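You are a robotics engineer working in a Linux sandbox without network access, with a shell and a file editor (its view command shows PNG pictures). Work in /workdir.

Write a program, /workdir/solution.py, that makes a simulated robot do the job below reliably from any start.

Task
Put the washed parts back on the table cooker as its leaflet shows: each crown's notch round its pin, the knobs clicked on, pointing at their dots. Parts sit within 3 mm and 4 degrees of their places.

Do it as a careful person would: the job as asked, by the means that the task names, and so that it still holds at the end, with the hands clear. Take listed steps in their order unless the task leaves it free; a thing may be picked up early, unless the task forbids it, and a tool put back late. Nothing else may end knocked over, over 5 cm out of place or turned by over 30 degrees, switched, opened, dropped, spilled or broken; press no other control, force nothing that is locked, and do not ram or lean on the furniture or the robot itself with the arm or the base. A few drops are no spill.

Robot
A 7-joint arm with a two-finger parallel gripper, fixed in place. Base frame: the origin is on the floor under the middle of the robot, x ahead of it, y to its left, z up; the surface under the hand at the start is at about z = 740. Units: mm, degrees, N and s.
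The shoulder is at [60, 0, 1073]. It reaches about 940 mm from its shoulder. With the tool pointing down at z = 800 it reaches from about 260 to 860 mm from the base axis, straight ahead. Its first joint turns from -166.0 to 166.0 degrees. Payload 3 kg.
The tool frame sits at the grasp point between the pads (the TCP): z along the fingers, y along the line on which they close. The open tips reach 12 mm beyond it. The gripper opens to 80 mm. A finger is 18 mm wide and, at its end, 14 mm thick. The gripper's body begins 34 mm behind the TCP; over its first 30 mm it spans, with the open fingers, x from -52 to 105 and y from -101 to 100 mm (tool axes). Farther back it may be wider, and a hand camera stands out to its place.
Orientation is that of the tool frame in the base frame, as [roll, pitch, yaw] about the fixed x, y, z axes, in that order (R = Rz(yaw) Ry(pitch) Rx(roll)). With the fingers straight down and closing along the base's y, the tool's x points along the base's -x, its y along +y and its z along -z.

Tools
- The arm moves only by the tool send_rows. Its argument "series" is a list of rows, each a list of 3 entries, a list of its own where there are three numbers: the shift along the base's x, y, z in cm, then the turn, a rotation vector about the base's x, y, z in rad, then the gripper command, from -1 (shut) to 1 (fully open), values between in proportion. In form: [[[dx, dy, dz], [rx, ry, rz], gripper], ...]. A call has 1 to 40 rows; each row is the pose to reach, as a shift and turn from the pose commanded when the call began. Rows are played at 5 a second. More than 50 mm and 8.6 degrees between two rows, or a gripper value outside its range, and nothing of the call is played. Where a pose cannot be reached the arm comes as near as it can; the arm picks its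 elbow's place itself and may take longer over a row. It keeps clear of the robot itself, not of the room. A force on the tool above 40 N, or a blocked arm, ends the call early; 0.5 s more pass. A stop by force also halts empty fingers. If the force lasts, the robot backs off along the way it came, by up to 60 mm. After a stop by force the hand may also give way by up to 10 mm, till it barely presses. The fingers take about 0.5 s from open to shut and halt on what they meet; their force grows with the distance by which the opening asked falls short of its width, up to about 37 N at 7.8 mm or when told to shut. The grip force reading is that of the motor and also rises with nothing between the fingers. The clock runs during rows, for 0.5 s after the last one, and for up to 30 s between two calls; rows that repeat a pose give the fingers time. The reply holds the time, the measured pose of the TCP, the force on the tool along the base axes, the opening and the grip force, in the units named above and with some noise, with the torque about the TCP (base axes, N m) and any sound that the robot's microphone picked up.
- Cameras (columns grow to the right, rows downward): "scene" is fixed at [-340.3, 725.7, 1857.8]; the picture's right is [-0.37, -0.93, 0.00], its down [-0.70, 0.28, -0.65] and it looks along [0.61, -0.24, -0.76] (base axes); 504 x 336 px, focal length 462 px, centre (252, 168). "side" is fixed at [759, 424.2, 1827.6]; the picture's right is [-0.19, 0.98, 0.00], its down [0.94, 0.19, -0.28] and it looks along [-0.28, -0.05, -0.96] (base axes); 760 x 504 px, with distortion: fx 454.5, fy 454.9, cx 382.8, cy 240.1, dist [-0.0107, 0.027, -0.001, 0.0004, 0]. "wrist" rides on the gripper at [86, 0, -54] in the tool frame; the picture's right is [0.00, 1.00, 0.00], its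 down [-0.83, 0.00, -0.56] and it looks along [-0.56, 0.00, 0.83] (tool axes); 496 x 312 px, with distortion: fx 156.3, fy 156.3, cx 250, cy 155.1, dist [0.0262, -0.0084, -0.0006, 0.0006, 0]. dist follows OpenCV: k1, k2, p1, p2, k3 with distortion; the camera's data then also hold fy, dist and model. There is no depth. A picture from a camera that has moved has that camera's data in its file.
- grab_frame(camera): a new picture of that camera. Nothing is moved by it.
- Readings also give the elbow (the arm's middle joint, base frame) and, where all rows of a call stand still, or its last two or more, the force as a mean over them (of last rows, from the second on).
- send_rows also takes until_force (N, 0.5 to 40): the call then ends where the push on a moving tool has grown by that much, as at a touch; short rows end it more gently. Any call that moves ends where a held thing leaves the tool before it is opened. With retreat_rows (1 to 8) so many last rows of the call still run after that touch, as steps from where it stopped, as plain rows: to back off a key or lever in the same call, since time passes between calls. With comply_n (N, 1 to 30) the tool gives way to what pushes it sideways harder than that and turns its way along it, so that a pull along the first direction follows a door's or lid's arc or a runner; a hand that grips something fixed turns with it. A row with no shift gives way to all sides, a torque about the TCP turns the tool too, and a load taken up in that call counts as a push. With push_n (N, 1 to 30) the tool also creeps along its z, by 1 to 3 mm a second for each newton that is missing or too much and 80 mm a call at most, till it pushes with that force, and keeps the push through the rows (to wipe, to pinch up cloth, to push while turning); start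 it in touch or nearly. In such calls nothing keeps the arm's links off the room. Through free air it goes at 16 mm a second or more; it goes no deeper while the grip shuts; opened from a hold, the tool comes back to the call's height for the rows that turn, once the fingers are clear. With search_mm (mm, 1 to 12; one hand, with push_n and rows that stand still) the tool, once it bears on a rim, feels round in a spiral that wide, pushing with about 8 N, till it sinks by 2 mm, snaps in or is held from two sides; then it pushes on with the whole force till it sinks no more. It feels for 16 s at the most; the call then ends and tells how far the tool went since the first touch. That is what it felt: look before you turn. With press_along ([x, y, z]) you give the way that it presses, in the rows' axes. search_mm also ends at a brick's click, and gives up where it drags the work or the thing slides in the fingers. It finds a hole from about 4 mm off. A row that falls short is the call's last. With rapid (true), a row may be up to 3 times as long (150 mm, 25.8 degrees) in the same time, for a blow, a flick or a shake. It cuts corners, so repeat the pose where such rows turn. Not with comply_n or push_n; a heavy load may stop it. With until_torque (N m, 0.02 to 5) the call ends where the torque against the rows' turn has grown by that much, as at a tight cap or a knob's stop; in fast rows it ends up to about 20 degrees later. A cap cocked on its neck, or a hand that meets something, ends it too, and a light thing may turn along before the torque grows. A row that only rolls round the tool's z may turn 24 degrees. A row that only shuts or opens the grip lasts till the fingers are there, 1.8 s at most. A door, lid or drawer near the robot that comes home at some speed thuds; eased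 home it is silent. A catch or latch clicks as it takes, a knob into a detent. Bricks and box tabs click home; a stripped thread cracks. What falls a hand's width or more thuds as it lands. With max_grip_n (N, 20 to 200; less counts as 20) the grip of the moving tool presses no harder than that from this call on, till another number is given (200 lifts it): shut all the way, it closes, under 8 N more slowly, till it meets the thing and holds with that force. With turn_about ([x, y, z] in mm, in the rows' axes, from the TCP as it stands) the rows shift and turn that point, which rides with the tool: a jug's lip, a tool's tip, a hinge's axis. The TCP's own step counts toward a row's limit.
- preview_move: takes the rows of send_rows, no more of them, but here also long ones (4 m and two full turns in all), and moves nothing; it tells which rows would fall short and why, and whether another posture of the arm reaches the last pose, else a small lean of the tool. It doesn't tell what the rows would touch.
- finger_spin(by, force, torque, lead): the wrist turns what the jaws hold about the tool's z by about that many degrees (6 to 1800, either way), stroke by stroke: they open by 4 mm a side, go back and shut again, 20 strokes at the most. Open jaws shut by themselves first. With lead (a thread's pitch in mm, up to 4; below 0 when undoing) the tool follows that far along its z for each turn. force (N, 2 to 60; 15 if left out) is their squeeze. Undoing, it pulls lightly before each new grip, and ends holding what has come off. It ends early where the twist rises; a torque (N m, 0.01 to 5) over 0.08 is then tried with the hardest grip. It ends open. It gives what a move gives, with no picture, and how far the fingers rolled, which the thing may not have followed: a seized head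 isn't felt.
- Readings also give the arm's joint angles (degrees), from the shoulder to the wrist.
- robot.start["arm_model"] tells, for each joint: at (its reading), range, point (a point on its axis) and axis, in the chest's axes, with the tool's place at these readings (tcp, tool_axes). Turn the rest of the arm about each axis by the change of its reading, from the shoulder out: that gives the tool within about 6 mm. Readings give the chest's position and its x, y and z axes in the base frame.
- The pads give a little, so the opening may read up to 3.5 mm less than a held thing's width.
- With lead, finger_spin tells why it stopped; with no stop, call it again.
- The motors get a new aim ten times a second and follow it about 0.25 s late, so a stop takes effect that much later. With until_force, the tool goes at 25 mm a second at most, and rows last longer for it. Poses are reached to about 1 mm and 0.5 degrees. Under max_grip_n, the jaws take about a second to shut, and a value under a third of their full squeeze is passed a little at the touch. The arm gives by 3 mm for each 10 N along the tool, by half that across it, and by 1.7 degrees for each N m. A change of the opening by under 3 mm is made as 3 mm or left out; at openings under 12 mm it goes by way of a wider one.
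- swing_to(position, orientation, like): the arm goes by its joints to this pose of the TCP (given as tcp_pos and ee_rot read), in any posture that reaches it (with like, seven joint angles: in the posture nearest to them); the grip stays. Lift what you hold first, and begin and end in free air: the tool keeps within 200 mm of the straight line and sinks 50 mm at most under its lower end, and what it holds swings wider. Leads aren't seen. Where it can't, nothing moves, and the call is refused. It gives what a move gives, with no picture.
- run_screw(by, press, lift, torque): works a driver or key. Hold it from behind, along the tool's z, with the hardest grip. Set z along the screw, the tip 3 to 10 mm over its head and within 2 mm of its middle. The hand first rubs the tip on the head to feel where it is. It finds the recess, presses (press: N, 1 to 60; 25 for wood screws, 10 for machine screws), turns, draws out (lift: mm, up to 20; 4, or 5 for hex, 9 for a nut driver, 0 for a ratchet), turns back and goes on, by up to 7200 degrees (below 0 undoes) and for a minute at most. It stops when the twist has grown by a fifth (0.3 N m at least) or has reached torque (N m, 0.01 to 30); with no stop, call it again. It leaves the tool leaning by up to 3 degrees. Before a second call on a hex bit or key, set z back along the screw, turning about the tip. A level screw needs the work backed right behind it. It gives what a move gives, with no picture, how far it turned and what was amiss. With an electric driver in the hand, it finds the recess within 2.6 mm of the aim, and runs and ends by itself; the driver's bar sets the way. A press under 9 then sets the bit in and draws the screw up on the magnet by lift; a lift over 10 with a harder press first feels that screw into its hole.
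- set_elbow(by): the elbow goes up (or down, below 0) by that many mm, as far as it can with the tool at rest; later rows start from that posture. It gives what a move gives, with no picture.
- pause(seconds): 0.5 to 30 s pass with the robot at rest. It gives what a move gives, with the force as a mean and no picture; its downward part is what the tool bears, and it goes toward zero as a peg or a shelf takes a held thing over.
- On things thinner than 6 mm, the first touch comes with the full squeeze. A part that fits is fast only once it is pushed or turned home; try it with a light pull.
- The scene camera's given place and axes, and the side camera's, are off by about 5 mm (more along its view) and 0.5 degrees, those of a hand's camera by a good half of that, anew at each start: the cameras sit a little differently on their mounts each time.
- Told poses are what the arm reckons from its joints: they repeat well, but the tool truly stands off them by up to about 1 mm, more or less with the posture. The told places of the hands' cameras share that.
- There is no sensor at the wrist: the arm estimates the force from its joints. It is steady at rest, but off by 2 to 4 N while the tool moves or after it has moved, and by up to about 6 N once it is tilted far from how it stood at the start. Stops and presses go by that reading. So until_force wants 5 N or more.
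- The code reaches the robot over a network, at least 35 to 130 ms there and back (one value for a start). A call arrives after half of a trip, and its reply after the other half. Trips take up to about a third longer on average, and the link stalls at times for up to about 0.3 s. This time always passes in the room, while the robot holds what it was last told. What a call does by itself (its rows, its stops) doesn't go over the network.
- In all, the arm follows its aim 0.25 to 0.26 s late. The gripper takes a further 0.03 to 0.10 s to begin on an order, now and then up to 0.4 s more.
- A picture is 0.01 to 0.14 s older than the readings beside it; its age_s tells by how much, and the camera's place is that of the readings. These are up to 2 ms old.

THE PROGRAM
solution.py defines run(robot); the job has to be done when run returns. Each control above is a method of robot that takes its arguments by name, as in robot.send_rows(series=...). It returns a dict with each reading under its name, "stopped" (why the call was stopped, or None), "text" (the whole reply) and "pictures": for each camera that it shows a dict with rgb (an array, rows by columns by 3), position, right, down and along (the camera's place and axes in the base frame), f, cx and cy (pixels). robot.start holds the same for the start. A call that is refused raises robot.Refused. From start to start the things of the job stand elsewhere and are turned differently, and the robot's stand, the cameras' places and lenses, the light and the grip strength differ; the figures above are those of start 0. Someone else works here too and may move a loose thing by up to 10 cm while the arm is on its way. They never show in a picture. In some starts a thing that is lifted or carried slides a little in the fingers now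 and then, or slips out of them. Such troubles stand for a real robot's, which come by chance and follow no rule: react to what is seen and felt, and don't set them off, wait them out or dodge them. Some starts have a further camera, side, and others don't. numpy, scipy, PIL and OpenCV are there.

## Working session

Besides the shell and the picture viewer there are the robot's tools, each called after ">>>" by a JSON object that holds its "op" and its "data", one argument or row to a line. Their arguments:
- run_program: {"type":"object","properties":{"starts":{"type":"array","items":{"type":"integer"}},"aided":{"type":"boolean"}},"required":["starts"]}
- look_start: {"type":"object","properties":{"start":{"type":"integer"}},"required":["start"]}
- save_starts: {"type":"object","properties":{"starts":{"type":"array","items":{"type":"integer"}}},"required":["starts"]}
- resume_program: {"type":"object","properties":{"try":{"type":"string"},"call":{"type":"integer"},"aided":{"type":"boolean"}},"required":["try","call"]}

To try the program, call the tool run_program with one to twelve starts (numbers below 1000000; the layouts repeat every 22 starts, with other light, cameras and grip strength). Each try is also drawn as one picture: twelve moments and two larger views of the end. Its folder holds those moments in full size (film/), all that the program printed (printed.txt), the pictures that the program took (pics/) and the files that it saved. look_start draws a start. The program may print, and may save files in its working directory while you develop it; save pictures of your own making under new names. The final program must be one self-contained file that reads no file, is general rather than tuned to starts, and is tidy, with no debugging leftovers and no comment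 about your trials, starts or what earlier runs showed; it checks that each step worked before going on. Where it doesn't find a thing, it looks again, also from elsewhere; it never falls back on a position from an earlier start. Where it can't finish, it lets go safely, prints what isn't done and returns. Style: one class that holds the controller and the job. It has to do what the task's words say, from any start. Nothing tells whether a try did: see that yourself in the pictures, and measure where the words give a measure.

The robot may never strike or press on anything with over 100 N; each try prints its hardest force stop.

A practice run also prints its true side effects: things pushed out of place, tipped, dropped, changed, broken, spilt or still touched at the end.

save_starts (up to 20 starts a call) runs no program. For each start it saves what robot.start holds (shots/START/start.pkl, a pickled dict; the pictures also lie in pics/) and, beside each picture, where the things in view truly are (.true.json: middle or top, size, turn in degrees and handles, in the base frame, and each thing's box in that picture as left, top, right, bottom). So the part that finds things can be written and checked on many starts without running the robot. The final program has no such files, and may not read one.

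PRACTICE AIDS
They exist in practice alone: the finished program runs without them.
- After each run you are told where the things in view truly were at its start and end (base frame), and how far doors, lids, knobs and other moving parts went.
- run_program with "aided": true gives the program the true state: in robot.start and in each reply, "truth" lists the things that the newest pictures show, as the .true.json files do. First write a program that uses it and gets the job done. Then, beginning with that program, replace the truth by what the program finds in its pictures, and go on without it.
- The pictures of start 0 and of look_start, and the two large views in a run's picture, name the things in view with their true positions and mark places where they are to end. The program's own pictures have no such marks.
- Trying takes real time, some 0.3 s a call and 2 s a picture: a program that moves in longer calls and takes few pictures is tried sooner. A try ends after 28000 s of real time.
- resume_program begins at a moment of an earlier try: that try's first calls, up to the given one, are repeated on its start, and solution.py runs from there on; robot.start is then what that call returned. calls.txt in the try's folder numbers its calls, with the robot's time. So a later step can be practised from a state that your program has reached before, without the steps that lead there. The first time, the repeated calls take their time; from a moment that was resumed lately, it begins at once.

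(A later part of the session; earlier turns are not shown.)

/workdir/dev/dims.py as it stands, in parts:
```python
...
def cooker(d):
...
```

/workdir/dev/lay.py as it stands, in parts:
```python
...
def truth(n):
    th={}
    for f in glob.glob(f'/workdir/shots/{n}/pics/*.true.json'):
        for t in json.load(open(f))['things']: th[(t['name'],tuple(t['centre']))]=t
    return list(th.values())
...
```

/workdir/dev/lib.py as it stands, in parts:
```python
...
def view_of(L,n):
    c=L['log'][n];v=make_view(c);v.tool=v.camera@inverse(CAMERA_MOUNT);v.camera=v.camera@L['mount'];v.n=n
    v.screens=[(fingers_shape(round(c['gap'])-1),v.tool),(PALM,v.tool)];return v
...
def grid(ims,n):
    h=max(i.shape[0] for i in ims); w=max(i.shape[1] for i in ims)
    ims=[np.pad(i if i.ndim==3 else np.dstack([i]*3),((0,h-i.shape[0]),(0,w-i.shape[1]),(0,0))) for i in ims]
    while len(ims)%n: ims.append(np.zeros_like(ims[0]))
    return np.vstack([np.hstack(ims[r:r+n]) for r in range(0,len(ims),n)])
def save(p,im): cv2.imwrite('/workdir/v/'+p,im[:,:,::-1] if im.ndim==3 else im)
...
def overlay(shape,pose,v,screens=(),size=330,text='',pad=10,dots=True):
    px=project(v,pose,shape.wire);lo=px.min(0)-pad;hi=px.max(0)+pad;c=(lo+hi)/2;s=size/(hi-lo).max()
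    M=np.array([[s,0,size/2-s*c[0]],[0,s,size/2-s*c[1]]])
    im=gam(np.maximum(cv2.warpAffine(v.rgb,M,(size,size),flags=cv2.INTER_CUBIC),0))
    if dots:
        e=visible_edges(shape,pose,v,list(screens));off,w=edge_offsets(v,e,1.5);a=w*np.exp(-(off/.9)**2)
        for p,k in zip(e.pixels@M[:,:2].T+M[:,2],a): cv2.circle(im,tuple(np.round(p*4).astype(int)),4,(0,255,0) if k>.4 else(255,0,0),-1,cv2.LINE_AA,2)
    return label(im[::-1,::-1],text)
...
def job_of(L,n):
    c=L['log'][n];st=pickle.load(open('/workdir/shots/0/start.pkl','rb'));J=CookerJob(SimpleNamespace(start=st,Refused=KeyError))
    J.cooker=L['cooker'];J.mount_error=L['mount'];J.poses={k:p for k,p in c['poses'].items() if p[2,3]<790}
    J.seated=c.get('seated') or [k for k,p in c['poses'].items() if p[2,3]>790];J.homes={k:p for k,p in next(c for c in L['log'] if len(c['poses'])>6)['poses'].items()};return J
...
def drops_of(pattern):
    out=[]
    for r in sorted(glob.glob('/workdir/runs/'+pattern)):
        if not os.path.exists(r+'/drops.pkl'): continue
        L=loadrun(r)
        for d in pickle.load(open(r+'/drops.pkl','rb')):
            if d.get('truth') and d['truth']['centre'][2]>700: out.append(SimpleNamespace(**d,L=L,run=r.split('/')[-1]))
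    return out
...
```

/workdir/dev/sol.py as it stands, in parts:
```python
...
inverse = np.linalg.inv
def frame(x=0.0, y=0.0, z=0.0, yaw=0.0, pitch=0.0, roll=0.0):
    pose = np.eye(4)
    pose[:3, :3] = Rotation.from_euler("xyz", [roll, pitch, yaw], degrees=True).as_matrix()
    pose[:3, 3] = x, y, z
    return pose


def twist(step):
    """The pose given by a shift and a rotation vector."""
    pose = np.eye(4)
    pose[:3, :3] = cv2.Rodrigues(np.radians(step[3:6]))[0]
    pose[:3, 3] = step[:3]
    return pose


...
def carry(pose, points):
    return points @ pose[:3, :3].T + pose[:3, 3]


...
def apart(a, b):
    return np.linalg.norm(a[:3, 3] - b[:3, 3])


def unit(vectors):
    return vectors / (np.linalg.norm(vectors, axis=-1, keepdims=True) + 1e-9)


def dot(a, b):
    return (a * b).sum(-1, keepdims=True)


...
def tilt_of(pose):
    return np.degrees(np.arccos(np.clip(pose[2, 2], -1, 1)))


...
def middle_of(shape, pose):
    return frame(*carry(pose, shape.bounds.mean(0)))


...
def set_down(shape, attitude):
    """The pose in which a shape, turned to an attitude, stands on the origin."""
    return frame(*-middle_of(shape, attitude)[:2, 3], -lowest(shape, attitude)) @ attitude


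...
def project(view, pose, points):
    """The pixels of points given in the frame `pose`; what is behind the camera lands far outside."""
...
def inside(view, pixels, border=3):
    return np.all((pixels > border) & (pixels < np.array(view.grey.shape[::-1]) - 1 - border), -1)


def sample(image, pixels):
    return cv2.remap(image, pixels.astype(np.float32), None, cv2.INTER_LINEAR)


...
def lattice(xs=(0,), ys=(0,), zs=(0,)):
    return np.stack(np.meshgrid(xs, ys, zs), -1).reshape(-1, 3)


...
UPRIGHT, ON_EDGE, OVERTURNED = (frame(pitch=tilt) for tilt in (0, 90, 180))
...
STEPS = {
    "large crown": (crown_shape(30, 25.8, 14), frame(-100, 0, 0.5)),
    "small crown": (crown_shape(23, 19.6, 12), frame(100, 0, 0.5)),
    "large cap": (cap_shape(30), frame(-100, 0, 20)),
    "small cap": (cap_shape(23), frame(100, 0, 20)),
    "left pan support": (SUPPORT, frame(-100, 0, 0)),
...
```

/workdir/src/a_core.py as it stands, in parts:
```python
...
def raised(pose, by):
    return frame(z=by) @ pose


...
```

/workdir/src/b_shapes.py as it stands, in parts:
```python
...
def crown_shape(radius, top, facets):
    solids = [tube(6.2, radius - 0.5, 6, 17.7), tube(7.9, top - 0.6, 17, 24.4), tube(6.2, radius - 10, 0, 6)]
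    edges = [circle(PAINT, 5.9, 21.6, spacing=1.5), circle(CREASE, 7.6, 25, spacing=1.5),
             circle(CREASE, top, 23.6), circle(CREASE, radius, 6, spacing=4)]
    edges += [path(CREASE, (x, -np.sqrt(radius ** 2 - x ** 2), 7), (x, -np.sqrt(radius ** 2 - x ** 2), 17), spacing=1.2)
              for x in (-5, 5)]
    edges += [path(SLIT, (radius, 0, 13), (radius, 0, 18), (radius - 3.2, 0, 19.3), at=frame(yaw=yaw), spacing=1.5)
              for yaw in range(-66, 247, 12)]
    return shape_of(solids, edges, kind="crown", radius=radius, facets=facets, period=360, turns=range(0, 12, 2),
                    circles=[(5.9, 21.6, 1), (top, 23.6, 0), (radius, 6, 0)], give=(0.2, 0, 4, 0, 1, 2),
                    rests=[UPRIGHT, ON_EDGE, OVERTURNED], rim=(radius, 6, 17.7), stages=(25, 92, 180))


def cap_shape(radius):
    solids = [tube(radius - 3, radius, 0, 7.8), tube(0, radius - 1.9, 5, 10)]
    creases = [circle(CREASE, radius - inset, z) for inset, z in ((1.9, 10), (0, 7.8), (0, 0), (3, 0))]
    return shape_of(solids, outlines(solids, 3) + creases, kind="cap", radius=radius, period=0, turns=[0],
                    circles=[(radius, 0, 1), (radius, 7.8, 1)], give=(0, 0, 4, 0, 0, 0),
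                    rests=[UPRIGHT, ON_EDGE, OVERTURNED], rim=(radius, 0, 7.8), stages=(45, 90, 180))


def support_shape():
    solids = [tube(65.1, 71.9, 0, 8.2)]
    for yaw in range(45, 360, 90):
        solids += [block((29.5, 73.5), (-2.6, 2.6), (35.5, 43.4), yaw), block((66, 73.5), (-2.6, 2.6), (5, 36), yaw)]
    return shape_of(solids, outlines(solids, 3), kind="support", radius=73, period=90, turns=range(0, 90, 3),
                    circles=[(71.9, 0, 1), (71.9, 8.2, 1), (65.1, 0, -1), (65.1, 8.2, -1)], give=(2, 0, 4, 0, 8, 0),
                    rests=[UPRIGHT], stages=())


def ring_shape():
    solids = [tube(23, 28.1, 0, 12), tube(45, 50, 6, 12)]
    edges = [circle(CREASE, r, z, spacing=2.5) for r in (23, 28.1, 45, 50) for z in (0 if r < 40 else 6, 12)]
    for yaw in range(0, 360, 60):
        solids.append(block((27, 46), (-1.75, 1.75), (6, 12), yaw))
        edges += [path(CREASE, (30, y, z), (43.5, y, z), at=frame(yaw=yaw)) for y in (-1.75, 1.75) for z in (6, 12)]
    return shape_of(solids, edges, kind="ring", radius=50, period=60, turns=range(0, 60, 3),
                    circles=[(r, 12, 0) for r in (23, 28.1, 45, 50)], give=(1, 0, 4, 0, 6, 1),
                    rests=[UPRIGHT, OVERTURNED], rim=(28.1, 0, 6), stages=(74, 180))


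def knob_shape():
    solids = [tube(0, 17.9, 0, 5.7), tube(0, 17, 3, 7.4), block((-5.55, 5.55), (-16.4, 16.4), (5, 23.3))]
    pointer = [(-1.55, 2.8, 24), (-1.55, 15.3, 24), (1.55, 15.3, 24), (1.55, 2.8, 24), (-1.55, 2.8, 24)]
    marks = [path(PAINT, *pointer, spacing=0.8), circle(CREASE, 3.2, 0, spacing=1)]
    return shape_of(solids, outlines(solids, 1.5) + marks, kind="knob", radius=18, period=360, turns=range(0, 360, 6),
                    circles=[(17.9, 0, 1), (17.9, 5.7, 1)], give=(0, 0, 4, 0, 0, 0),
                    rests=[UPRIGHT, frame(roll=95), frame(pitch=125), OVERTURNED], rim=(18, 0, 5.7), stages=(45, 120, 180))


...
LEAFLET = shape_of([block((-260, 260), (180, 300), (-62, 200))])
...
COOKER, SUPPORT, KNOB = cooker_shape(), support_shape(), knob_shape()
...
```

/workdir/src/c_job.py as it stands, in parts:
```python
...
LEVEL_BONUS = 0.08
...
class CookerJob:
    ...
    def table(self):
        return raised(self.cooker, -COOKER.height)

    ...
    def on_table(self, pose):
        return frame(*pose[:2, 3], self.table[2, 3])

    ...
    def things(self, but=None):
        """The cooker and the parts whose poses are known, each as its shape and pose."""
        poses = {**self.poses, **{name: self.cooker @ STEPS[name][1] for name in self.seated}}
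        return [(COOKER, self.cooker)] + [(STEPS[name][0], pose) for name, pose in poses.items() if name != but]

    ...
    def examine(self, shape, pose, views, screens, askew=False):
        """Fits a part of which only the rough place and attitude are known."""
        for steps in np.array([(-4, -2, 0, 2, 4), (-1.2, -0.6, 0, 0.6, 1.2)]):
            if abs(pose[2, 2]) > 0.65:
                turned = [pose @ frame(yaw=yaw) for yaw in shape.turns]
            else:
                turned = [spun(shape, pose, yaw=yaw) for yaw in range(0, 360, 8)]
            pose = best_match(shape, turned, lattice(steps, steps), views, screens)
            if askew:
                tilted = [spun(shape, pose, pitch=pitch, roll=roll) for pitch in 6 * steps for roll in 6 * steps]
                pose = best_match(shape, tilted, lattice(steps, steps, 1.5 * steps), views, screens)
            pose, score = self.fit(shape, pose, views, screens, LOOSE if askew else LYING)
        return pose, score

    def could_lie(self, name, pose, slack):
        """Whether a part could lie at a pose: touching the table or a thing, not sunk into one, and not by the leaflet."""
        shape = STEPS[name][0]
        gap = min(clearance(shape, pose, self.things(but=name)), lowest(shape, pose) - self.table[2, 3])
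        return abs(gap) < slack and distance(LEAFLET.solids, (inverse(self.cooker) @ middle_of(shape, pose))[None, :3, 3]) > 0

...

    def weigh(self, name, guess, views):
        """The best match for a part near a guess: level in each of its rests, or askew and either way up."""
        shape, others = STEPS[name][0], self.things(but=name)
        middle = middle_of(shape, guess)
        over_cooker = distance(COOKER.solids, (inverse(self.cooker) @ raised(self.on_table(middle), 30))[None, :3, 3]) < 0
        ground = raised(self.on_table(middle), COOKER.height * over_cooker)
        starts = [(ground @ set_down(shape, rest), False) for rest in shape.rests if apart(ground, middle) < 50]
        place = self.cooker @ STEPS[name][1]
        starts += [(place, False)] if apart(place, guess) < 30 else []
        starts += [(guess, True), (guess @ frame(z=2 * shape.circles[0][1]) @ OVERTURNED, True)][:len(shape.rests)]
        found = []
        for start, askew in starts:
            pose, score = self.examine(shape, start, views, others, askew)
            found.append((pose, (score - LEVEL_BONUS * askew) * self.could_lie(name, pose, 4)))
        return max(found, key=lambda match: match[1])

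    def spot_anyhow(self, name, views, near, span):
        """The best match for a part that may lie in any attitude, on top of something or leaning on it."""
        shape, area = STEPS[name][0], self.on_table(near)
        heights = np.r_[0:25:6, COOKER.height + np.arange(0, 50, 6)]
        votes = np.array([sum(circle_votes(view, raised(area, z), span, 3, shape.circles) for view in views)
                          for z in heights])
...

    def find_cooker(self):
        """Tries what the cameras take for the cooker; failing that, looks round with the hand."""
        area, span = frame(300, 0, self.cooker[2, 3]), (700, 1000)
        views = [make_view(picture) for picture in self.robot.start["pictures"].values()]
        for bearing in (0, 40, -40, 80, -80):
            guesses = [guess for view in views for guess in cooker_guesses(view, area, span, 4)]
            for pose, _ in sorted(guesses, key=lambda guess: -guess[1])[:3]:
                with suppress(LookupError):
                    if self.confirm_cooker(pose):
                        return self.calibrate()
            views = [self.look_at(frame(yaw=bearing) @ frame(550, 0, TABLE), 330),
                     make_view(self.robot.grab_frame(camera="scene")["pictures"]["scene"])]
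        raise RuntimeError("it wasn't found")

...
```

View /workdir/v/a.png

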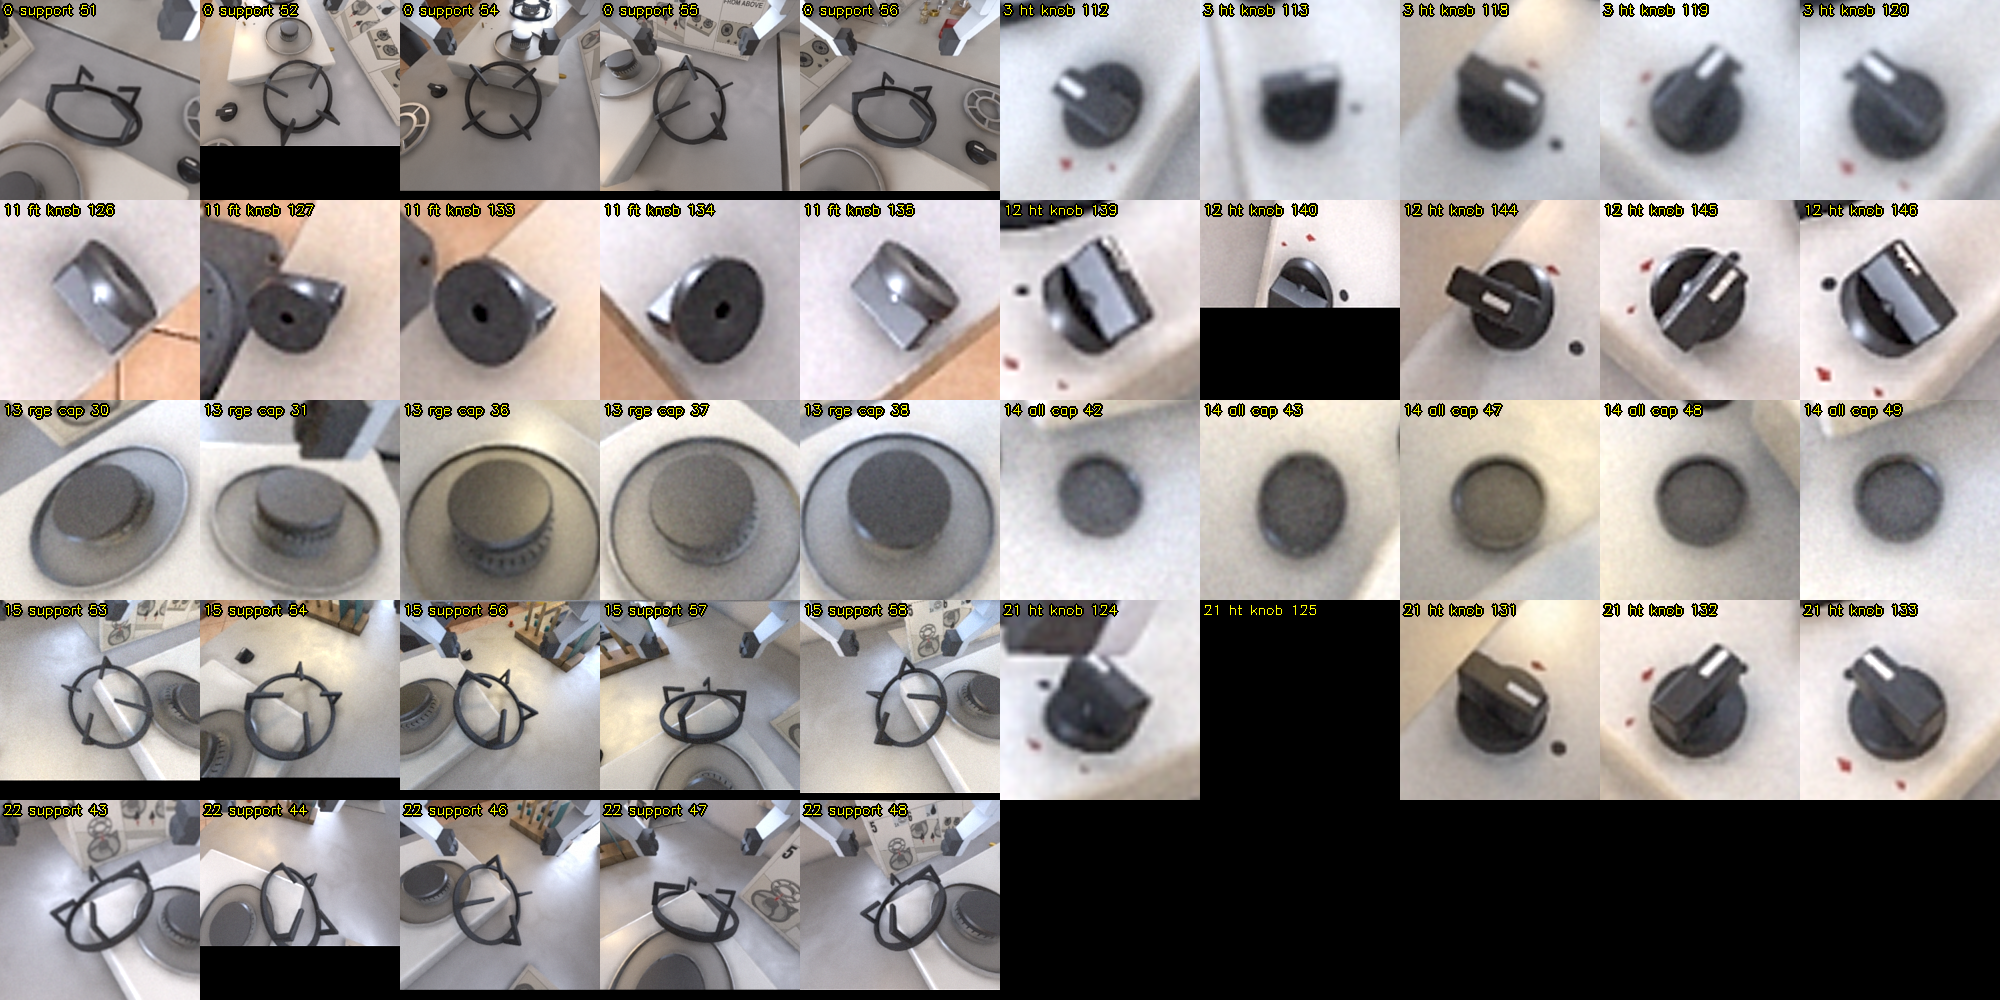

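```bash
cd /workdir; cat > /tmp/a.py <<'E'
exec(open('/workdir/dev/lib.py').read())
D=drops_of('026_*');ims=[]
d=D[14];J=job_of(d.L,d.close[0]);sh=STEPS[d.name][0]
print(d.found, [ (n,d.L['log'][n]['by'][-3:]) for n in range(42,50)])
vs=[view_of(d.L,n) for n in d.close]
g=J.on_table(frame(*d.truth['centre']))
for rest in (UPRIGHT,OVERTURNED):
    p,s=J.examine(sh,g@set_down(sh,rest),vs,J.things(but=d.name));print(p[:3,3],s)
    for v in vs: ims.append(overlay(sh,p,v,size=400,text='%.2f'%s))
for v in vs: ims.append(overlay(sh,p,v,size=400,dots=False))
save('a.png',grid(ims,3))
E
python3 /tmp/a.py; grep -A40 "DROPPED small cap" runs/026_start103/trace.txt | cut -c1-150 | head -60
```

```text
[[  1.    -0.    -0.   261.29]
 [  0.     1.     0.   375.55]
 [  0.    -0.     1.   740.32]
 [  0.     0.     0.     1.  ]] [(42, ['locate', 'rummage', 'look_at']), (43, ['locate', 'rummage', 'look_at']), (44, ['locate', 'rummage', 'look_at']), (45, ['locate', 'rummage', 'look_at']), (46, ['locate', 'rummage', 'look_at']), (47, ['take_a_step', 'locate', 'look_at']), (48, ['take_a_step', 'locate', 'look_at']), (49, ['take_a_step', 'locate', 'look_at'])]
[261.56 375.61 740.32] 0.6100731208622356
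[261.78 375.51 750.32] 0.4687241625414502
  259   DROPPED small cap row 8 [-146. -149.   45.]
  259 !! dropped on purpose
  260   grip 0 0.0 21.2
  263 == small cap cpu 71
  269   examine cap 23 [42, 43] [261.6 375.8 740.3] 0.0  0.66
  269   examine cap 23 [42, 43] [251.4 376.5 763.3] 15.7  tilt 90 0.16
  269   examine cap 23 [42, 43] [261.4 375.6 750.3] 171.2  tilt 180 0.55
  269   examine cap 23 [42, 43] [262.1 376.3 739.3] 1.6 ASKEW tilt 7 0.66
  269   examine cap 23 [42, 43] [261.3 376.  746.8] -28.6 ASKEW tilt 173 0.57
  269   examine cap 23 [42, 43] [247.1 452.1 740.3] 0.0  0.25
  269   examine cap 23 [42, 43] [247.8 444.8 763.3] 81.4  tilt 90 0.18
  269   examine cap 23 [42, 43] [246.2 452.3 750.3] 90.0  tilt 180 0.21
  269   examine cap 23 [42, 43] [249.6 445.4 740.7] 0.1 ASKEW tilt 25 0.25
  269   examine cap 23 [42, 43] [247.8 452.2 747.4] -127.9 ASKEW tilt 143 0.26
  269   examine cap 23 [42, 43] [111.  610.9 740.3] 0.0  0.19
  269   examine cap 23 [42, 43] [105.8 604.9 763.3] 40.9  tilt 90 0.18
  269   examine cap 23 [42, 43] [104.1 614.5 750.3] 90.0  tilt 180 0.20
  269   examine cap 23 [42, 43] [112.2 610.8 730.2] -1.9 ASKEW tilt 20 0.25
  269   examine cap 23 [42, 43] [109.9 613.2 738.4] -79.6 ASKEW tilt 161 0.27
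  269   examine cap 23 [42, 43] [ 21.9 556.4 740.3] 0.0  0.19
  269   examine cap 23 [42, 43] [ 26.  556.  763.3] 83.9  tilt 90 0.21
  269   examine cap 23 [42, 43] [ 20.  557.2 750.3] -90.0  tilt 180 0.15
  269   examine cap 23 [42, 43] [ 20.9 555.5 749.3] 6.8 ASKEW tilt 28 0.22
  269   examine cap 23 [42, 43] [ 22.9 557.7 738.3] 90.4 ASKEW tilt 147 0.16
  269   examine cap 23 [42, 43] [ 38.6 570.1 740.3] 0.0  0.16
  269   examine cap 23 [42, 43] [ 36.2 567.1 763.3] 172.3  tilt 90 0.18
  269   examine cap 23 [42, 43] [ 35.7 573.7 750.3] -90.0  tilt 180 0.15
  269   examine cap 23 [42, 43] [ 35.2 562.2 735.3] 6.3 ASKEW tilt 43 0.21
  269   examine cap 23 [42, 43] [ 38.6 567.  740.9] 80.6 ASKEW tilt 137 0.21
  269   examine cap 23 [42, 43] [222.6 241.8 740.3] -0.0  0.20
  269   examine cap 23 [42, 43] [215.5 249.3 763.3] -25.1  tilt 90 0.22
  269   examine cap 23 [42, 43] [222.1 242.3 750.3] 90.0  tilt 180 0.20
  269   examine cap 23 [42, 43] [223.5 240.6 739.7] -1.9 ASKEW tilt 20 0.26
  269   examine cap 23 [42, 43] [222.4 242.6 746. ] -131.0 ASKEW tilt 159 0.26
  308   examine cap 23 [44, 45, 46] [261.3 375.5 740.3] 0.0  0.61
  308   examine cap 23 [44, 45, 46] [255.3 375.1 763.3] 8.9  tilt 90 0.13
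  308   examine cap 23 [44, 45, 46] [261.7 375.3 750.3] -21.9  tilt 180 0.47
  308   examine cap 23 [44, 45, 46] [260.7 375.9 740.3] -2.0 ASKEW tilt 14 0.59
  308   examine cap 23 [44, 45, 46] [261.3 375.5 748.2] -90.9 ASKEW tilt 178 0.53
  308  located [261.3 375.5 745.3] yaw 0 tilt 0 [('small burner cap', [260.0, 375.0, 745.0], -20.0, 180)]
  308   VERDICT small cap WRONG (array([-178., -186.,  -57.]), 180)
```

View /workdir/v/a.png

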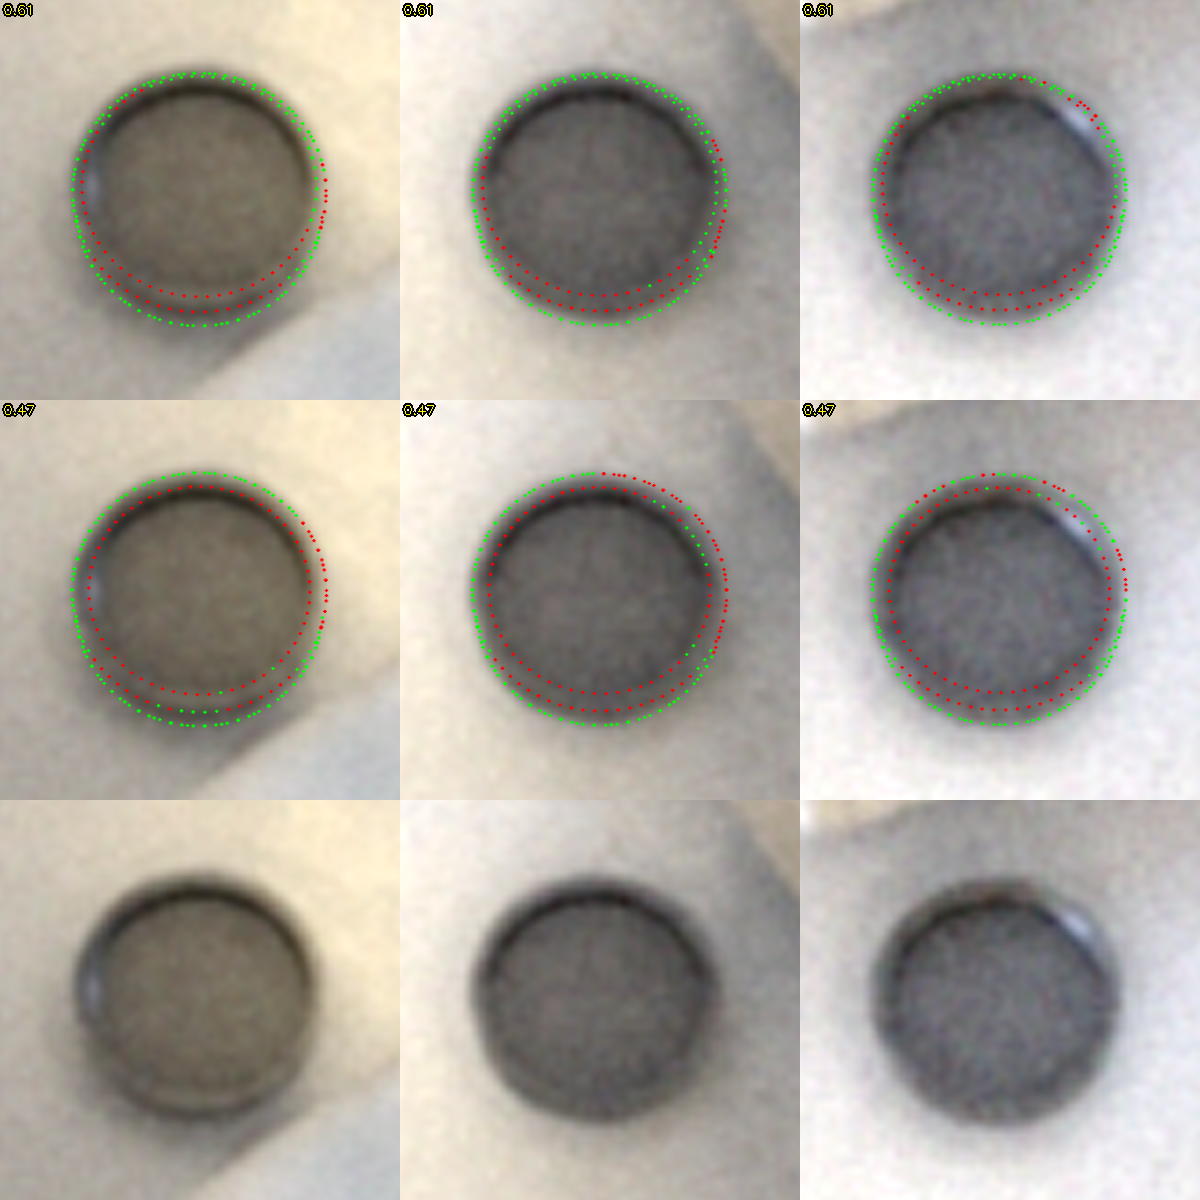

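```bash
cd /workdir; cat > /tmp/hoop.py <<'E'
def edge_distances(view):
    way = np.arctan2(view.slope[..., 1], view.slope[..., 0])
    faint = np.linalg.norm(view.slope, axis=2) < FAINT * view.grain
    return np.array([cv2.distanceTransform(np.uint8(faint | (np.cos(2 * way - k * np.pi / 4) < 0.6)), cv2.DIST_L2, 3)
                     for k in range(8)])
FAINT=1.5
def circle_search(views, circles, near, span, count, NS=200, NC=300):
    rng, distances = np.random.default_rng(0), [edge_distances(view) for view in views]
    angles = np.radians(np.arange(0, 360, 30) + 11 * np.arange(len(circles))[:, None])
    radii, heights, _ = np.array(circles).T[..., None]
    template = np.dstack([radii * np.cos(angles), radii * np.sin(angles), heights + 0 * angles]).reshape(-1, 3)

    def merit(steps, width):
        turns = Rotation.from_rotvec(steps[:, 3:], degrees=True).as_matrix()
        points = (template @ turns.transpose(0, 2, 1) + steps[:, None, :3]).astype(np.float32)
        total = 0
        for view, distance in zip(views, distances):
            pixels = project(view, near, points).reshape(len(steps), -1, 12, 2)
            along = np.roll(pixels, 1, 2) - np.roll(pixels, -1, 2)
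            k = np.rint(np.arctan2(along[..., 0], -along[..., 1]) * 8 / np.pi).astype(int) % 8
            seen = inside(view, pixels)
            x, y = np.moveaxis(np.rint(pixels * seen[..., None]).astype(int), -1, 0)
            total += np.where(seen, np.exp(-(distance[k, y, x] / width) ** 2), 0.2).mean((1, 2))
        return total / len(views)

    def improve(steps, spread, width, tries):
        best = merit(steps, width)
        for _ in range(tries):
            tried = steps + rng.normal(size=steps.shape) * spread
            value = merit(tried, width)
            steps, best = np.where((value > best)[:, None], tried, steps), np.maximum(value, best)
        return steps, best
    cells = lattice(*(np.arange(-span, span + 1, 12),) * 2)
    best = np.zeros(len(cells));steps=np.zeros((len(cells),6))
    for _ in range(NS):
        tried = np.c_[cells + rng.uniform((-6,-6,-5),(6,6,110),cells.shape), rng.normal(size=cells.shape) * (28, 28, 0)]
        value = merit(tried, 4)
        steps, best = np.where((value > best)[:, None], tried, steps), np.maximum(value, best)
    steps = steps[np.argsort(-best)[:NC]]
    for width in (4, 2.5, 1.5, 1):
        steps, best = improve(steps, width * np.array([1, 1, 1.3, 2, 2, 0]), width, 50)
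    found=[]
    for k in np.argsort(-best):
        if len(found)<count and all(np.linalg.norm(steps[k,:3]-steps[j,:3])>12 for j in found): found.append(k)
    return [(near @ twist(steps[k]),best[k]) for k in found]
E
cat > /tmp/a.py <<'E'
exec(open('/workdir/dev/lib.py').read());exec(open('/tmp/hoop.py').read())
D=drops_of('026_*')
for k,d in enumerate(D):
    if k%2!=int(sys.argv[1]): continue
    J=job_of(d.L,d.far[0]);sh=STEPS[d.name][0];vs=[view_of(d.L,n) for n in d.far];t=time.time()
    R=circle_search(vs,sh.circles,d.near,200,60);t=time.time()-t
    R=[(p,m) for p,m in R if J.could_lie(d.name,p,10) or apart(p,J.cooker@STEPS[d.name][1])<15]
    e=[np.linalg.norm(middle_of(sh,p)[:3,3]-d.truth['centre']) for p,m in R];j=[i for i,x in enumerate(e) if x<15]
    print(k,d.name,'tilt',d.truth['tilt'],'off %.0f'%np.linalg.norm((d.near[:3,3]-d.truth['centre'])[:2]),'%.0fs'%t,len(R),'rank',j[:3],j and '%.1f mm tilt %.0f merit %.2f'%(e[j[0]],tilt_of(R[j[0]][0]),R[j[0]][1]),np.array([m for p,m in R[:4]]),flush=True)
E
export OMP_NUM_THREADS=1 OPENBLAS_NUM_THREADS=1; (python3 /tmp/a.py 0 > /tmp/o0 & python3 /tmp/a.py 1 > /tmp/o1; wait); sort -n /tmp/o0 /tmp/o1
```

```text
0 right pan support tilt 31 off 69 4s 9 rank [1] 6.7 mm tilt 32 merit 0.88 [0.93 0.88 0.84 0.83]
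1 coffee pot ring tilt 0 off 68 4s 25 rank [0] 1.3 mm tilt 3 merit 0.98 [0.98 0.89 0.89 0.87]
2 left knob tilt 24 off 82 2s 20 rank [2, 8] 2.6 mm tilt 21 merit 0.91 [0.93 0.92 0.91 0.89]
3 right knob tilt 0 off 101 2s 23 rank [6, 8] 7.7 mm tilt 27 merit 0.93 [0.99 0.98 0.96 0.96]
4 large crown tilt 0 off 89 3s 22 rank [1] 2.3 mm tilt 3 merit 0.82 [0.83 0.82 0.82 0.8 ]
5 small crown tilt 2 off 63 3s 14 rank [0] 3.1 mm tilt 6 merit 0.82 [0.82 0.77 0.77 0.77]
6 large cap tilt 12 off 142 2s 26 rank [0] 4.9 mm tilt 12 merit 0.87 [0.87 0.79 0.78 0.78]
7 small cap tilt 10 off 94 2s 21 rank [0] 2.6 mm tilt 15 merit 0.99 [0.99 0.91 0.82 0.79]
8 left pan support tilt 0 off 97 3s 8 rank [0, 1] 8.7 mm tilt 10 merit 0.79 [0.79 0.75 0.58 0.56]
9 right pan support tilt 0 off 92 3s 4 rank [0] 10.7 mm tilt 8 merit 0.80 [0.8  0.8  0.77 0.67]
10 coffee pot ring tilt 0 off 112 3s 30 rank [1] 2.0 mm tilt 4 merit 0.93 [0.95 0.93 0.93 0.93]
11 left knob tilt 125 off 91 2s 16 rank [13] 3.0 mm tilt 6 merit 0.80 [0.94 0.92 0.91 0.89]
12 right knob tilt 38 off 78 2s 14 rank [10] 9.7 mm tilt 48 merit 0.66 [0.96 0.92 0.88 0.8 ]
13 large cap tilt 8 off 148 2s 30 rank [3] 7.4 mm tilt 29 merit 0.83 [0.88 0.85 0.84 0.83]
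14 small cap tilt 180 off 69 2s 15 rank [0] 2.8 mm tilt 11 merit 1.00 [1.   0.79 0.65 0.65]
15 left pan support tilt 35 off 82 3s 11 rank [0] 1.7 mm tilt 36 merit 0.88 [0.88 0.61 0.56 0.56]
16 large cap tilt 0 off 26 2s 11 rank [0] 5.4 mm tilt 4 merit 0.99 [0.99 0.84 0.79 0.78]
17 small cap tilt 0 off 198 2s 16 rank [] [] [0.88 0.83 0.82 0.81]
18 left pan support tilt 4 off 115 3s 4 rank [] [] [0.73 0.71 0.63 0.54]
19 right pan support tilt 4 off 54 3s 9 rank [0] 1.4 mm tilt 7 merit 0.85 [0.85 0.66 0.66 0.65]
20 coffee pot ring tilt 0 off 62 4s 18 rank [0] 2.4 mm tilt 8 merit 0.92 [0.92 0.88 0.88 0.83]
21 right knob tilt 0 off 96 2s 13 rank [] [] [0.73 0.69 0.63 0.6 ]
22 left pan support tilt 37 off 73 4s 4 rank [0] 1.7 mm tilt 37 merit 0.82 [0.82 0.72 0.61 0.59]
```

```bash
cd /workdir; cat > /tmp/hoop.py <<'E'
P=dict(FAINT=1.5,TOL=.9,POL=1,NMS=1,BG=.7,NS=200,NC=400,OUT=0.1,W0=4)
for a in sys.argv[2:]:
    k,v=a.split('=');P[k]=float(v)
globals().update(P)
def edge_nearness(view,width):
    """[polarity-free, dark on the left] x 16 directions"""
    if not hasattr(view,'dd'):
        size = np.linalg.norm(view.slope, axis=2);way=unit(view.slope)
        grid_=np.dstack(np.meshgrid(*map(np.arange,size.shape[::-1])))
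        ridge = size > FAINT * view.grain
        if NMS: ridge&=(size>=sample(size,grid_+way))&(size>=sample(size,grid_-way))
        view.dd=np.array([cv2.distanceTransform(np.uint8(~ridge | (way @ (np.cos(a),np.sin(a)) < TOL)), cv2.DIST_L2, 3) for a in np.arange(16)*np.pi/8])
    d=view.dd;d=np.concatenate([np.minimum(d,np.roll(d,8,0)),d])
    near=np.exp(-(d/width)**2)
    return near-BG*np.array([cv2.blur(n,(25,25)) for n in near])
def circle_search(views, circles, near, span, count, ok):
    rng = np.random.default_rng(0)
    angles = np.radians(np.arange(0, 360, 30) + 11 * np.arange(len(circles))[:, None])
    radii, heights, dark = np.array(circles).T[..., None]
    template = np.dstack([radii * np.cos(angles), radii * np.sin(angles), heights + 0 * angles]).reshape(-1, 3)
    dark=(dark*POL).astype(int)
    def merit(steps, maps):
        turns = Rotation.from_rotvec(steps[:, 3:], degrees=True).as_matrix()
        points = (template @ turns.transpose(0, 2, 1) + steps[:, None, :3]).astype(np.float32)
        total = 0
        for view, m in zip(views, maps):
            pixels = project(view, near, points).reshape(len(steps), -1, 12, 2)
            spoke=(pixels-pixels.mean(2,keepdims=True))
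            along = np.roll(pixels, 1, 2) - np.roll(pixels, -1, 2)
            normal=along[...,::-1]*(1,-1);normal=normal*np.sign(dot(normal,spoke))*np.where(dark<0,-1,1)[...,None]
            k = np.rint(np.arctan2(normal[..., 1], normal[..., 0]) * 8 / np.pi).astype(int) % 16+16*(dark!=0)
            seen = inside(view, pixels)
            x, y = np.moveaxis(np.rint(pixels * seen[..., None]).astype(int), -1, 0)
            total += np.where(seen, m[k, y, x], OUT).mean((1, 2))
        return total / len(views)

    def improve(steps, spread, width, tries):
        maps=[edge_nearness(v,width) for v in views]
        best = merit(steps, maps)
        for _ in range(tries):
            tried = steps + rng.normal(size=steps.shape) * spread
            value = merit(tried, maps)
            steps, best = np.where((value > best)[:, None], tried, steps), np.maximum(value, best)
        return steps, best
    cells = lattice(*(np.arange(-span, span + 1, 12),) * 2);cells=cells[ok(carry(near,cells))]
    best = np.zeros(len(cells))-1;steps=np.zeros((len(cells),6));maps=[edge_nearness(v,W0) for v in views]
    for _ in range(int(NS)):
        tried = np.c_[cells + rng.uniform((-6,-6,-5),(6,6,110),cells.shape), rng.normal(size=cells.shape) * (28, 28, 0)]
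        value = merit(tried, maps)
        steps, best = np.where((value > best)[:, None], tried, steps), np.maximum(value, best)
    steps = steps[np.argsort(-best)[:int(NC)]]
    for width in (4, 2.8, 2, 1.5):
        steps, best = improve(steps, width * np.array([.8,.8, 1, 2, 2, 0]), width, 60)
    found=[]
    for k in np.argsort(-best):
        if len(found)<count and all(np.linalg.norm(steps[k,:3]-steps[j,:3])>12 for j in found): found.append(k)
    return [(near @ twist(steps[k]),best[k]) for k in found]
E
cat > /tmp/a.py <<'E'
exec(open('/workdir/dev/lib.py').read());exec(open('/tmp/hoop.py').read())
D=drops_of('026_*')
for k,d in enumerate(D):
    if k%2!=int(sys.argv[1]): continue
    J=job_of(d.L,d.far[0]);sh=STEPS[d.name][0];vs=[view_of(d.L,n) for n in d.far];t=time.time()
    R=circle_search(vs,sh.circles,d.near,220,60,lambda p:carry(inverse(J.cooker),p)[:,1]<175);t=time.time()-t
    R=[(p,m) for p,m in R if J.could_lie(d.name,p,10) or apart(p,J.cooker@STEPS[d.name][1])<15]
    e=[np.linalg.norm(middle_of(sh,p)[:3,3]-d.truth['centre']) for p,m in R];j=[i for i,x in enumerate(e) if x<15]
    print(k,d.name,'tilt',d.truth['tilt'],'off %.0f'%np.linalg.norm((d.near[:3,3]-d.truth['centre'])[:2]),'%.0fs'%t,len(R),'rank',j[:3],j and '%.1f mm tilt %.0f merit %.2f'%(e[j[0]],tilt_of(R[j[0]][0]),R[j[0]][1]),np.array([m for p,m in R[:4]]),flush=True)
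E
cat > dev/two.sh <<'E'
#!/bin/bash
export OMP_NUM_THREADS=1 OPENBLAS_NUM_THREADS=1; f=$1; shift
(python3 $f 0 "$@" > /tmp/o0 2>&1 & python3 $f 1 "$@" > /tmp/o1 2>&1; wait); sort -s -n /tmp/o0 /tmp/o1
E
chmod +x dev/two.sh; dev/two.sh /tmp/a.py
```

```text
0 right pan support tilt 31 off 69 7s 7 rank [0] 1.7 mm tilt 32 merit 0.44 [0.44 0.31 0.24 0.24]
1 coffee pot ring tilt 0 off 68 8s 26 rank [0] 2.0 mm tilt 3 merit 0.63 [0.63 0.6  0.56 0.54]
2 left knob tilt 24 off 82 4s 20 rank [0] 2.2 mm tilt 19 merit 0.66 [0.66 0.47 0.39 0.35]
3 right knob tilt 0 off 101 4s 19 rank [0] 3.0 mm tilt 16 merit 0.66 [0.66 0.44 0.43 0.42]
4 large crown tilt 0 off 89 5s 15 rank [0, 1] 2.9 mm tilt 1 merit 0.52 [0.52 0.4  0.36 0.34]
5 small crown tilt 2 off 63 5s 11 rank [0, 5] 2.4 mm tilt 3 merit 0.50 [0.5  0.4  0.38 0.36]
6 large cap tilt 12 off 142 4s 22 rank [0] 6.7 mm tilt 30 merit 0.50 [0.5  0.42 0.39 0.39]
7 small cap tilt 10 off 94 4s 17 rank [0] 1.3 mm tilt 23 merit 0.68 [0.68 0.38 0.37 0.36]
8 left pan support tilt 0 off 97 7s 14 rank [0] 5.0 mm tilt 6 merit 0.37 [0.37 0.25 0.22 0.21]
9 right pan support tilt 0 off 92 7s 3 rank [0] 3.8 mm tilt 5 merit 0.36 [0.36 0.27 0.23]
10 coffee pot ring tilt 0 off 112 7s 25 rank [1] 1.2 mm tilt 1 merit 0.59 [0.6  0.59 0.53 0.52]
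11 left knob tilt 125 off 91 4s 19 rank [1] 3.1 mm tilt 16 merit 0.50 [0.53 0.5  0.43 0.4 ]
12 right knob tilt 38 off 78 4s 19 rank [3, 8] 2.0 mm tilt 45 merit 0.41 [0.48 0.47 0.45 0.41]
13 large cap tilt 8 off 148 4s 29 rank [0] 1.8 mm tilt 24 merit 0.47 [0.47 0.35 0.33 0.33]
14 small cap tilt 180 off 69 4s 17 rank [0] 1.9 mm tilt 9 merit 0.80 [0.8  0.38 0.38 0.33]
15 left pan support tilt 35 off 82 6s 5 rank [0] 3.3 mm tilt 33 merit 0.48 [0.48 0.2  0.18 0.17]
16 large cap tilt 0 off 26 4s 13 rank [0] 1.5 mm tilt 13 merit 0.69 [0.69 0.37 0.35 0.32]
17 small cap tilt 0 off 198 4s 16 rank [3] 6.0 mm tilt 91 merit 0.34 [0.41 0.37 0.35 0.34]
18 left pan support tilt 4 off 115 7s 14 rank [0] 1.5 mm tilt 3 merit 0.30 [0.3  0.25 0.23 0.23]
19 right pan support tilt 4 off 54 7s 9 rank [0] 1.3 mm tilt 5 merit 0.46 [0.46 0.23 0.23 0.22]
20 coffee pot ring tilt 0 off 62 8s 18 rank [0] 0.8 mm tilt 2 merit 0.65 [0.65 0.52 0.52 0.49]
21 right knob tilt 0 off 96 4s 17 rank [0] 2.7 mm tilt 34 merit 0.41 [0.41 0.4  0.34 0.34]
22 left pan support tilt 37 off 73 7s 6 rank [0] 2.0 mm tilt 37 merit 0.36 [0.36 0.26 0.19 0.18]
```

```bash
cd /workdir; cat >> src/a_core.py <<'E'


def edge_distances(view):
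    """Each pixel's distance from the nearest edge across each of 16 directions: any, then one that brightens that way."""
    size, way = np.linalg.norm(view.slope, axis=2), unit(view.slope)
    pixels = np.dstack(np.meshgrid(*map(np.arange, size.shape[::-1])))
    ridge = (size > 1.5 * view.grain) & (size >= np.maximum(sample(size, pixels + way), sample(size, pixels - way)))
    distances = [cv2.distanceTransform(np.uint8(~ridge | (way @ (np.cos(angle), np.sin(angle)) < 0.9)), cv2.DIST_L2, 3)
                 for angle in np.arange(16) * np.pi / 8]
    return np.r_[np.minimum(distances, np.roll(distances, 8, 0)), distances]


def circle_search(views, circles, spots, heights):
    """Poses over the spots, at any tilt and between two heights, in which the circles show; the best come first.

    A pose for each spot is improved by random steps, while the edges that count have to lie ever nearer.
    """
    chance, distances = np.random.default_rng(0), [edge_distances(view) for view in views]
    radii, levels, dark = np.array(circles).T[..., None]
    angles = np.radians(np.arange(0, 360, 30) + 11 * np.arange(len(circles))[:, None])
    hoops = np.dstack(np.broadcast_arrays(radii * np.cos(angles), radii * np.sin(angles), levels))

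    def merit(steps):
        turns = Rotation.from_rotvec(steps[:, 3:], degrees=True).as_matrix()
        points, total = hoops @ turns.transpose(0, 2, 1)[:, None] + steps[:, None, None, :3], 0
        for view, nearness in zip(views, maps):
            pixels = project(view, np.eye(4), points)
            normals = (np.roll(pixels, 1, 2) - np.roll(pixels, -1, 2))[..., ::-1] * (1, -1)
            normals *= np.sign(dot(normals, pixels - np.roll(pixels, 6, 2))) * np.sign(dark + 0.5)[..., None]
            ways = np.rint(np.arctan2(normals[..., 1], normals[..., 0]) * 8 / np.pi).astype(int) % 16 + 16 * (dark != 0)
            seen = inside(view, pixels)
            columns, rows = np.moveaxis(np.rint(pixels * seen[..., None]).astype(int), -1, 0)
            total += np.where(seen, nearness[ways, rows, columns], 0.1).mean((1, 2))
        return total

    steps = np.c_[spots[:, :2], np.tile((np.mean(heights), 0, 0, 0), (len(spots), 1))]
    for width, reach, tries in ((4, (4, 30, 25), 200), (4, (3, 4, 8), 60), (2.8, (2, 3, 6), 60), (1.6, (1, 1.5, 3), 100)):
        maps = [np.array([near - 0.7 * cv2.blur(near, (25, 25)) for near in np.exp(-(each / width) ** 2)]) for each in distances]
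        best = merit(steps)
        for _ in range(tries):
            tried = steps + chance.normal(size=steps.shape) * np.repeat((*reach, 0), (2, 1, 2, 1))
            value = merit(tried) * (np.clip(tried[:, 2], *heights) == tried[:, 2])
            steps, best = np.where((value > best)[:, None], tried, steps), np.maximum(value, best)
        steps = steps[np.argsort(-best)[:400]]
    return [twist(step) for k, step in enumerate(steps) if np.all(np.linalg.norm(steps[:k, :3] - step[:3], axis=1) > 12)]
E
python3 - <<'E'
s=open('/workdir/src/c_job.py').read()
def rep(a,b):
    global s
    assert s.count(a)==1,(s.count(a),a)
    s=s.replace(a,b)
i=s.index("    def weigh(");j=s.index("    def find_cooker(")
s=s[:i]+'''    def weigh(self, name, guess, views):
        """The best match for a part near a guess: in its place, level in each of its rests, or askew and either way up."""
        shape, others, place = STEPS[name][0], self.things(but=name), self.cooker @ STEPS[name][1]
        middle = middle_of(shape, guess)
        over_cooker = distance(COOKER.solids, (inverse(self.cooker) @ raised(self.on_table(middle), 30))[None, :3, 3]) < 0
        ground = raised(self.on_table(middle), COOKER.height * over_cooker)
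        level = [pose for pose in [place] + [ground @ set_down(shape, rest) for rest in shape.rests]
                 if apart(middle_of(shape, pose), middle) < 25]
        askew = [guess, guess @ frame(z=shape.bounds[1, 2] * shape.flip) @ OVERTURNED][:len(shape.rests)]
        found = [self.examine(shape, start, views, others) for start in level]
        found += [(pose, score - LEVEL_BONUS) for pose, score in (self.examine(shape, start, views, others, True) for start in askew)]
        return max(((pose, score * self.could_lie(name, pose, 6)) for pose, score in found), key=lambda match: match[1])

    def guesses(self, name, views, near, span):
        """The likeliest poses near a spot for a part that may lie in any attitude, on top of something or leaning on it."""
        spots = near[:3, 3] + lattice(*[np.arange(-span, span + 1, 12)] * 2)
        spots = spots[carry(inverse(self.cooker), spots)[:, 1] < LEAFLET.bounds[0, 1]]
        poses = circle_search(views, STEPS[name][0].circles, spots, self.table[2, 3] + np.array([-5, 115]))
        return [pose for pose in poses[:60] if self.could_lie(name, pose, 12)][:4]

'''+s[j:]
rep('''            if abs(pose[2, 2]) > 0.65:''','''            if askew or abs(pose[2, 2]) > 0.65:''')
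open('/workdir/src/c_job.py','w').write(s)
s=open('/workdir/src/b_shapes.py').read()
rep('kind="crown", radius=radius,','kind="crown", flip=1, radius=radius,')
rep('kind="cap", radius=radius,','kind="cap", flip=1, radius=radius,')
rep('kind="support", radius','kind="support", flip=1, radius')
rep('kind="ring", radius','kind="ring", flip=1.5, radius')
rep('kind="knob", radius','kind="knob", flip=0.25, radius')
open('/workdir/src/b_shapes.py','w').write(s)
E
dev/build.sh; cat > /tmp/a.py <<'E'
exec(open('/workdir/dev/lib.py').read())
D=drops_of('026_*')
for k,d in enumerate(D):
    if k%2!=int(sys.argv[1]): continue
    J=job_of(d.L,d.far[0]);sh=STEPS[d.name][0];vs=[view_of(d.L,n) for n in d.far];t=time.time()
    G=J.guesses(d.name,vs,d.near,216);t1=time.time()-t
    R=[J.weigh(d.name,g,vs) for g in G];t2=time.time()-t
    err=lambda p:np.linalg.norm(middle_of(sh,p)[:3,3]-d.truth['centre'])
    out=' '.join('%s%.2f'%('*' if err(p)<15 else '',s) for p,s in R)
    p,s=min(R,key=lambda r:err(r[0]));cs=[view_of(d.L,n) for n in d.close]
    q,s2=J.weigh(d.name,p,cs)
    print(k,d.name,'tilt',d.truth['tilt'],'%.0fs %.0fs'%(t1,t2),out,'| far %.1f tilt %.0f'%(err(p),tilt_of(p)),'| close %.1f tilt %.0f score %.2f'%(err(q),tilt_of(q),s2),flush=True)
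E
dev/two.sh /tmp/a.py
```

```text
1393 solution.py
Still running in the background as job /tmp/bash_jobs.1000/fb2cea12331d (pid 5377).
```

```bash
cat /tmp/bash_jobs.1000/fb2cea12331d/stdout
```

```text
1393 solution.py
0 right pan support tilt 31 7s 28s *0.82 0.14 0.00 0.00 | far 1.7 tilt 31 | close 1.6 tilt 31 score 0.80
1 coffee pot ring tilt 0 7s 52s *0.62 *0.62 0.00 0.37 | far 2.2 tilt 0 | close 2.2 tilt 0 score 0.59
2 left knob tilt 24 4s 55s 0.46 0.38 0.19 0.37 | far 82.6 tilt 102 | close 82.5 tilt 0 score 0.17
3 right knob tilt 0 3s 51s 0.38 0.36 0.35 0.27 | far 72.6 tilt 95 | close 80.7 tilt 95 score 0.25
4 large crown tilt 0 5s 19s *0.65 0.34 *0.64 *0.64 | far 1.1 tilt 0 | close 1.1 tilt 0 score 0.65
5 small crown tilt 2 4s 15s *0.59 *0.59 0.34 0.46 | far 0.9 tilt 0 | close 0.9 tilt 0 score 0.62
6 large cap tilt 12 3s 27s *0.40 0.34 0.25 0.58 | far 2.3 tilt 22 | close 1.0 tilt 12 score 0.54
7 small cap tilt 10 3s 23s *0.62 0.26 0.37 0.00 | far 1.3 tilt 10 | close 1.5 tilt 11 score 0.62
8 left pan support tilt 0 6s 32s *0.79 0.17 0.00 0.18 | far 1.2 tilt 0 | close 0.9 tilt 0 score 0.74
9 right pan support tilt 0 6s 28s 0.00 0.10 0.00 0.00 | far 182.9 tilt 69 | close 185.9 tilt 79 score 0.00
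10 coffee pot ring tilt 0 6s 42s *0.76 0.34 0.60 0.77 | far 1.0 tilt 0 | close 1.1 tilt 0 score 0.70
11 left knob tilt 125 3s 64s *0.66 0.71 0.30 0.13 | far 1.7 tilt 125 | close 1.5 tilt 125 score 0.76
12 right knob tilt 38 3s 56s *0.42 0.24 0.53 0.31 | far 7.0 tilt 109 | close 8.7 tilt 0 score 0.36
13 large cap tilt 8 3s 29s *0.34 0.14 0.46 0.42 | far 3.0 tilt 0 | close 1.1 tilt 9 score 0.49
14 small cap tilt 180 4s 26s *0.66 0.51 0.51 0.33 | far 1.9 tilt 0 | close 1.7 tilt 0 score 0.61
15 left pan support tilt 35 5s 28s *0.76 0.11 0.00 0.00 | far 2.7 tilt 35 | close 1.4 tilt 35 score 0.73
16 large cap tilt 0 3s 31s *0.70 0.25 0.27 0.24 | far 0.9 tilt 0 | close 1.2 tilt 0 score 0.73
17 small cap tilt 0 3s 21s 0.25 0.24 *0.51 *0.51 | far 1.0 tilt 0 | close 1.1 tilt 0 score 0.66
18 left pan support tilt 4 6s 24s 0.00 0.00 0.30 0.00 | far 159.8 tilt 115 | close 173.4 tilt 142 score 0.10
19 right pan support tilt 4 6s 26s *0.78 0.00 0.00 0.00 | far 1.1 tilt 4 | close 1.0 tilt 4 score 0.78
20 coffee pot ring tilt 0 6s 50s *0.65 *0.65 0.32 0.00 | far 1.2 tilt 0 | close 0.8 tilt 0 score 0.64
21 right knob tilt 0 3s 44s 0.55 -0.00 0.43 0.25 | far 15.2 tilt 82 | close 1.7 tilt 0 score 0.75
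22 left pan support tilt 37 5s 24s *0.73 0.00 0.00 0.00 | far 1.2 tilt 37 | close 1.5 tilt 37 score 0.71
```

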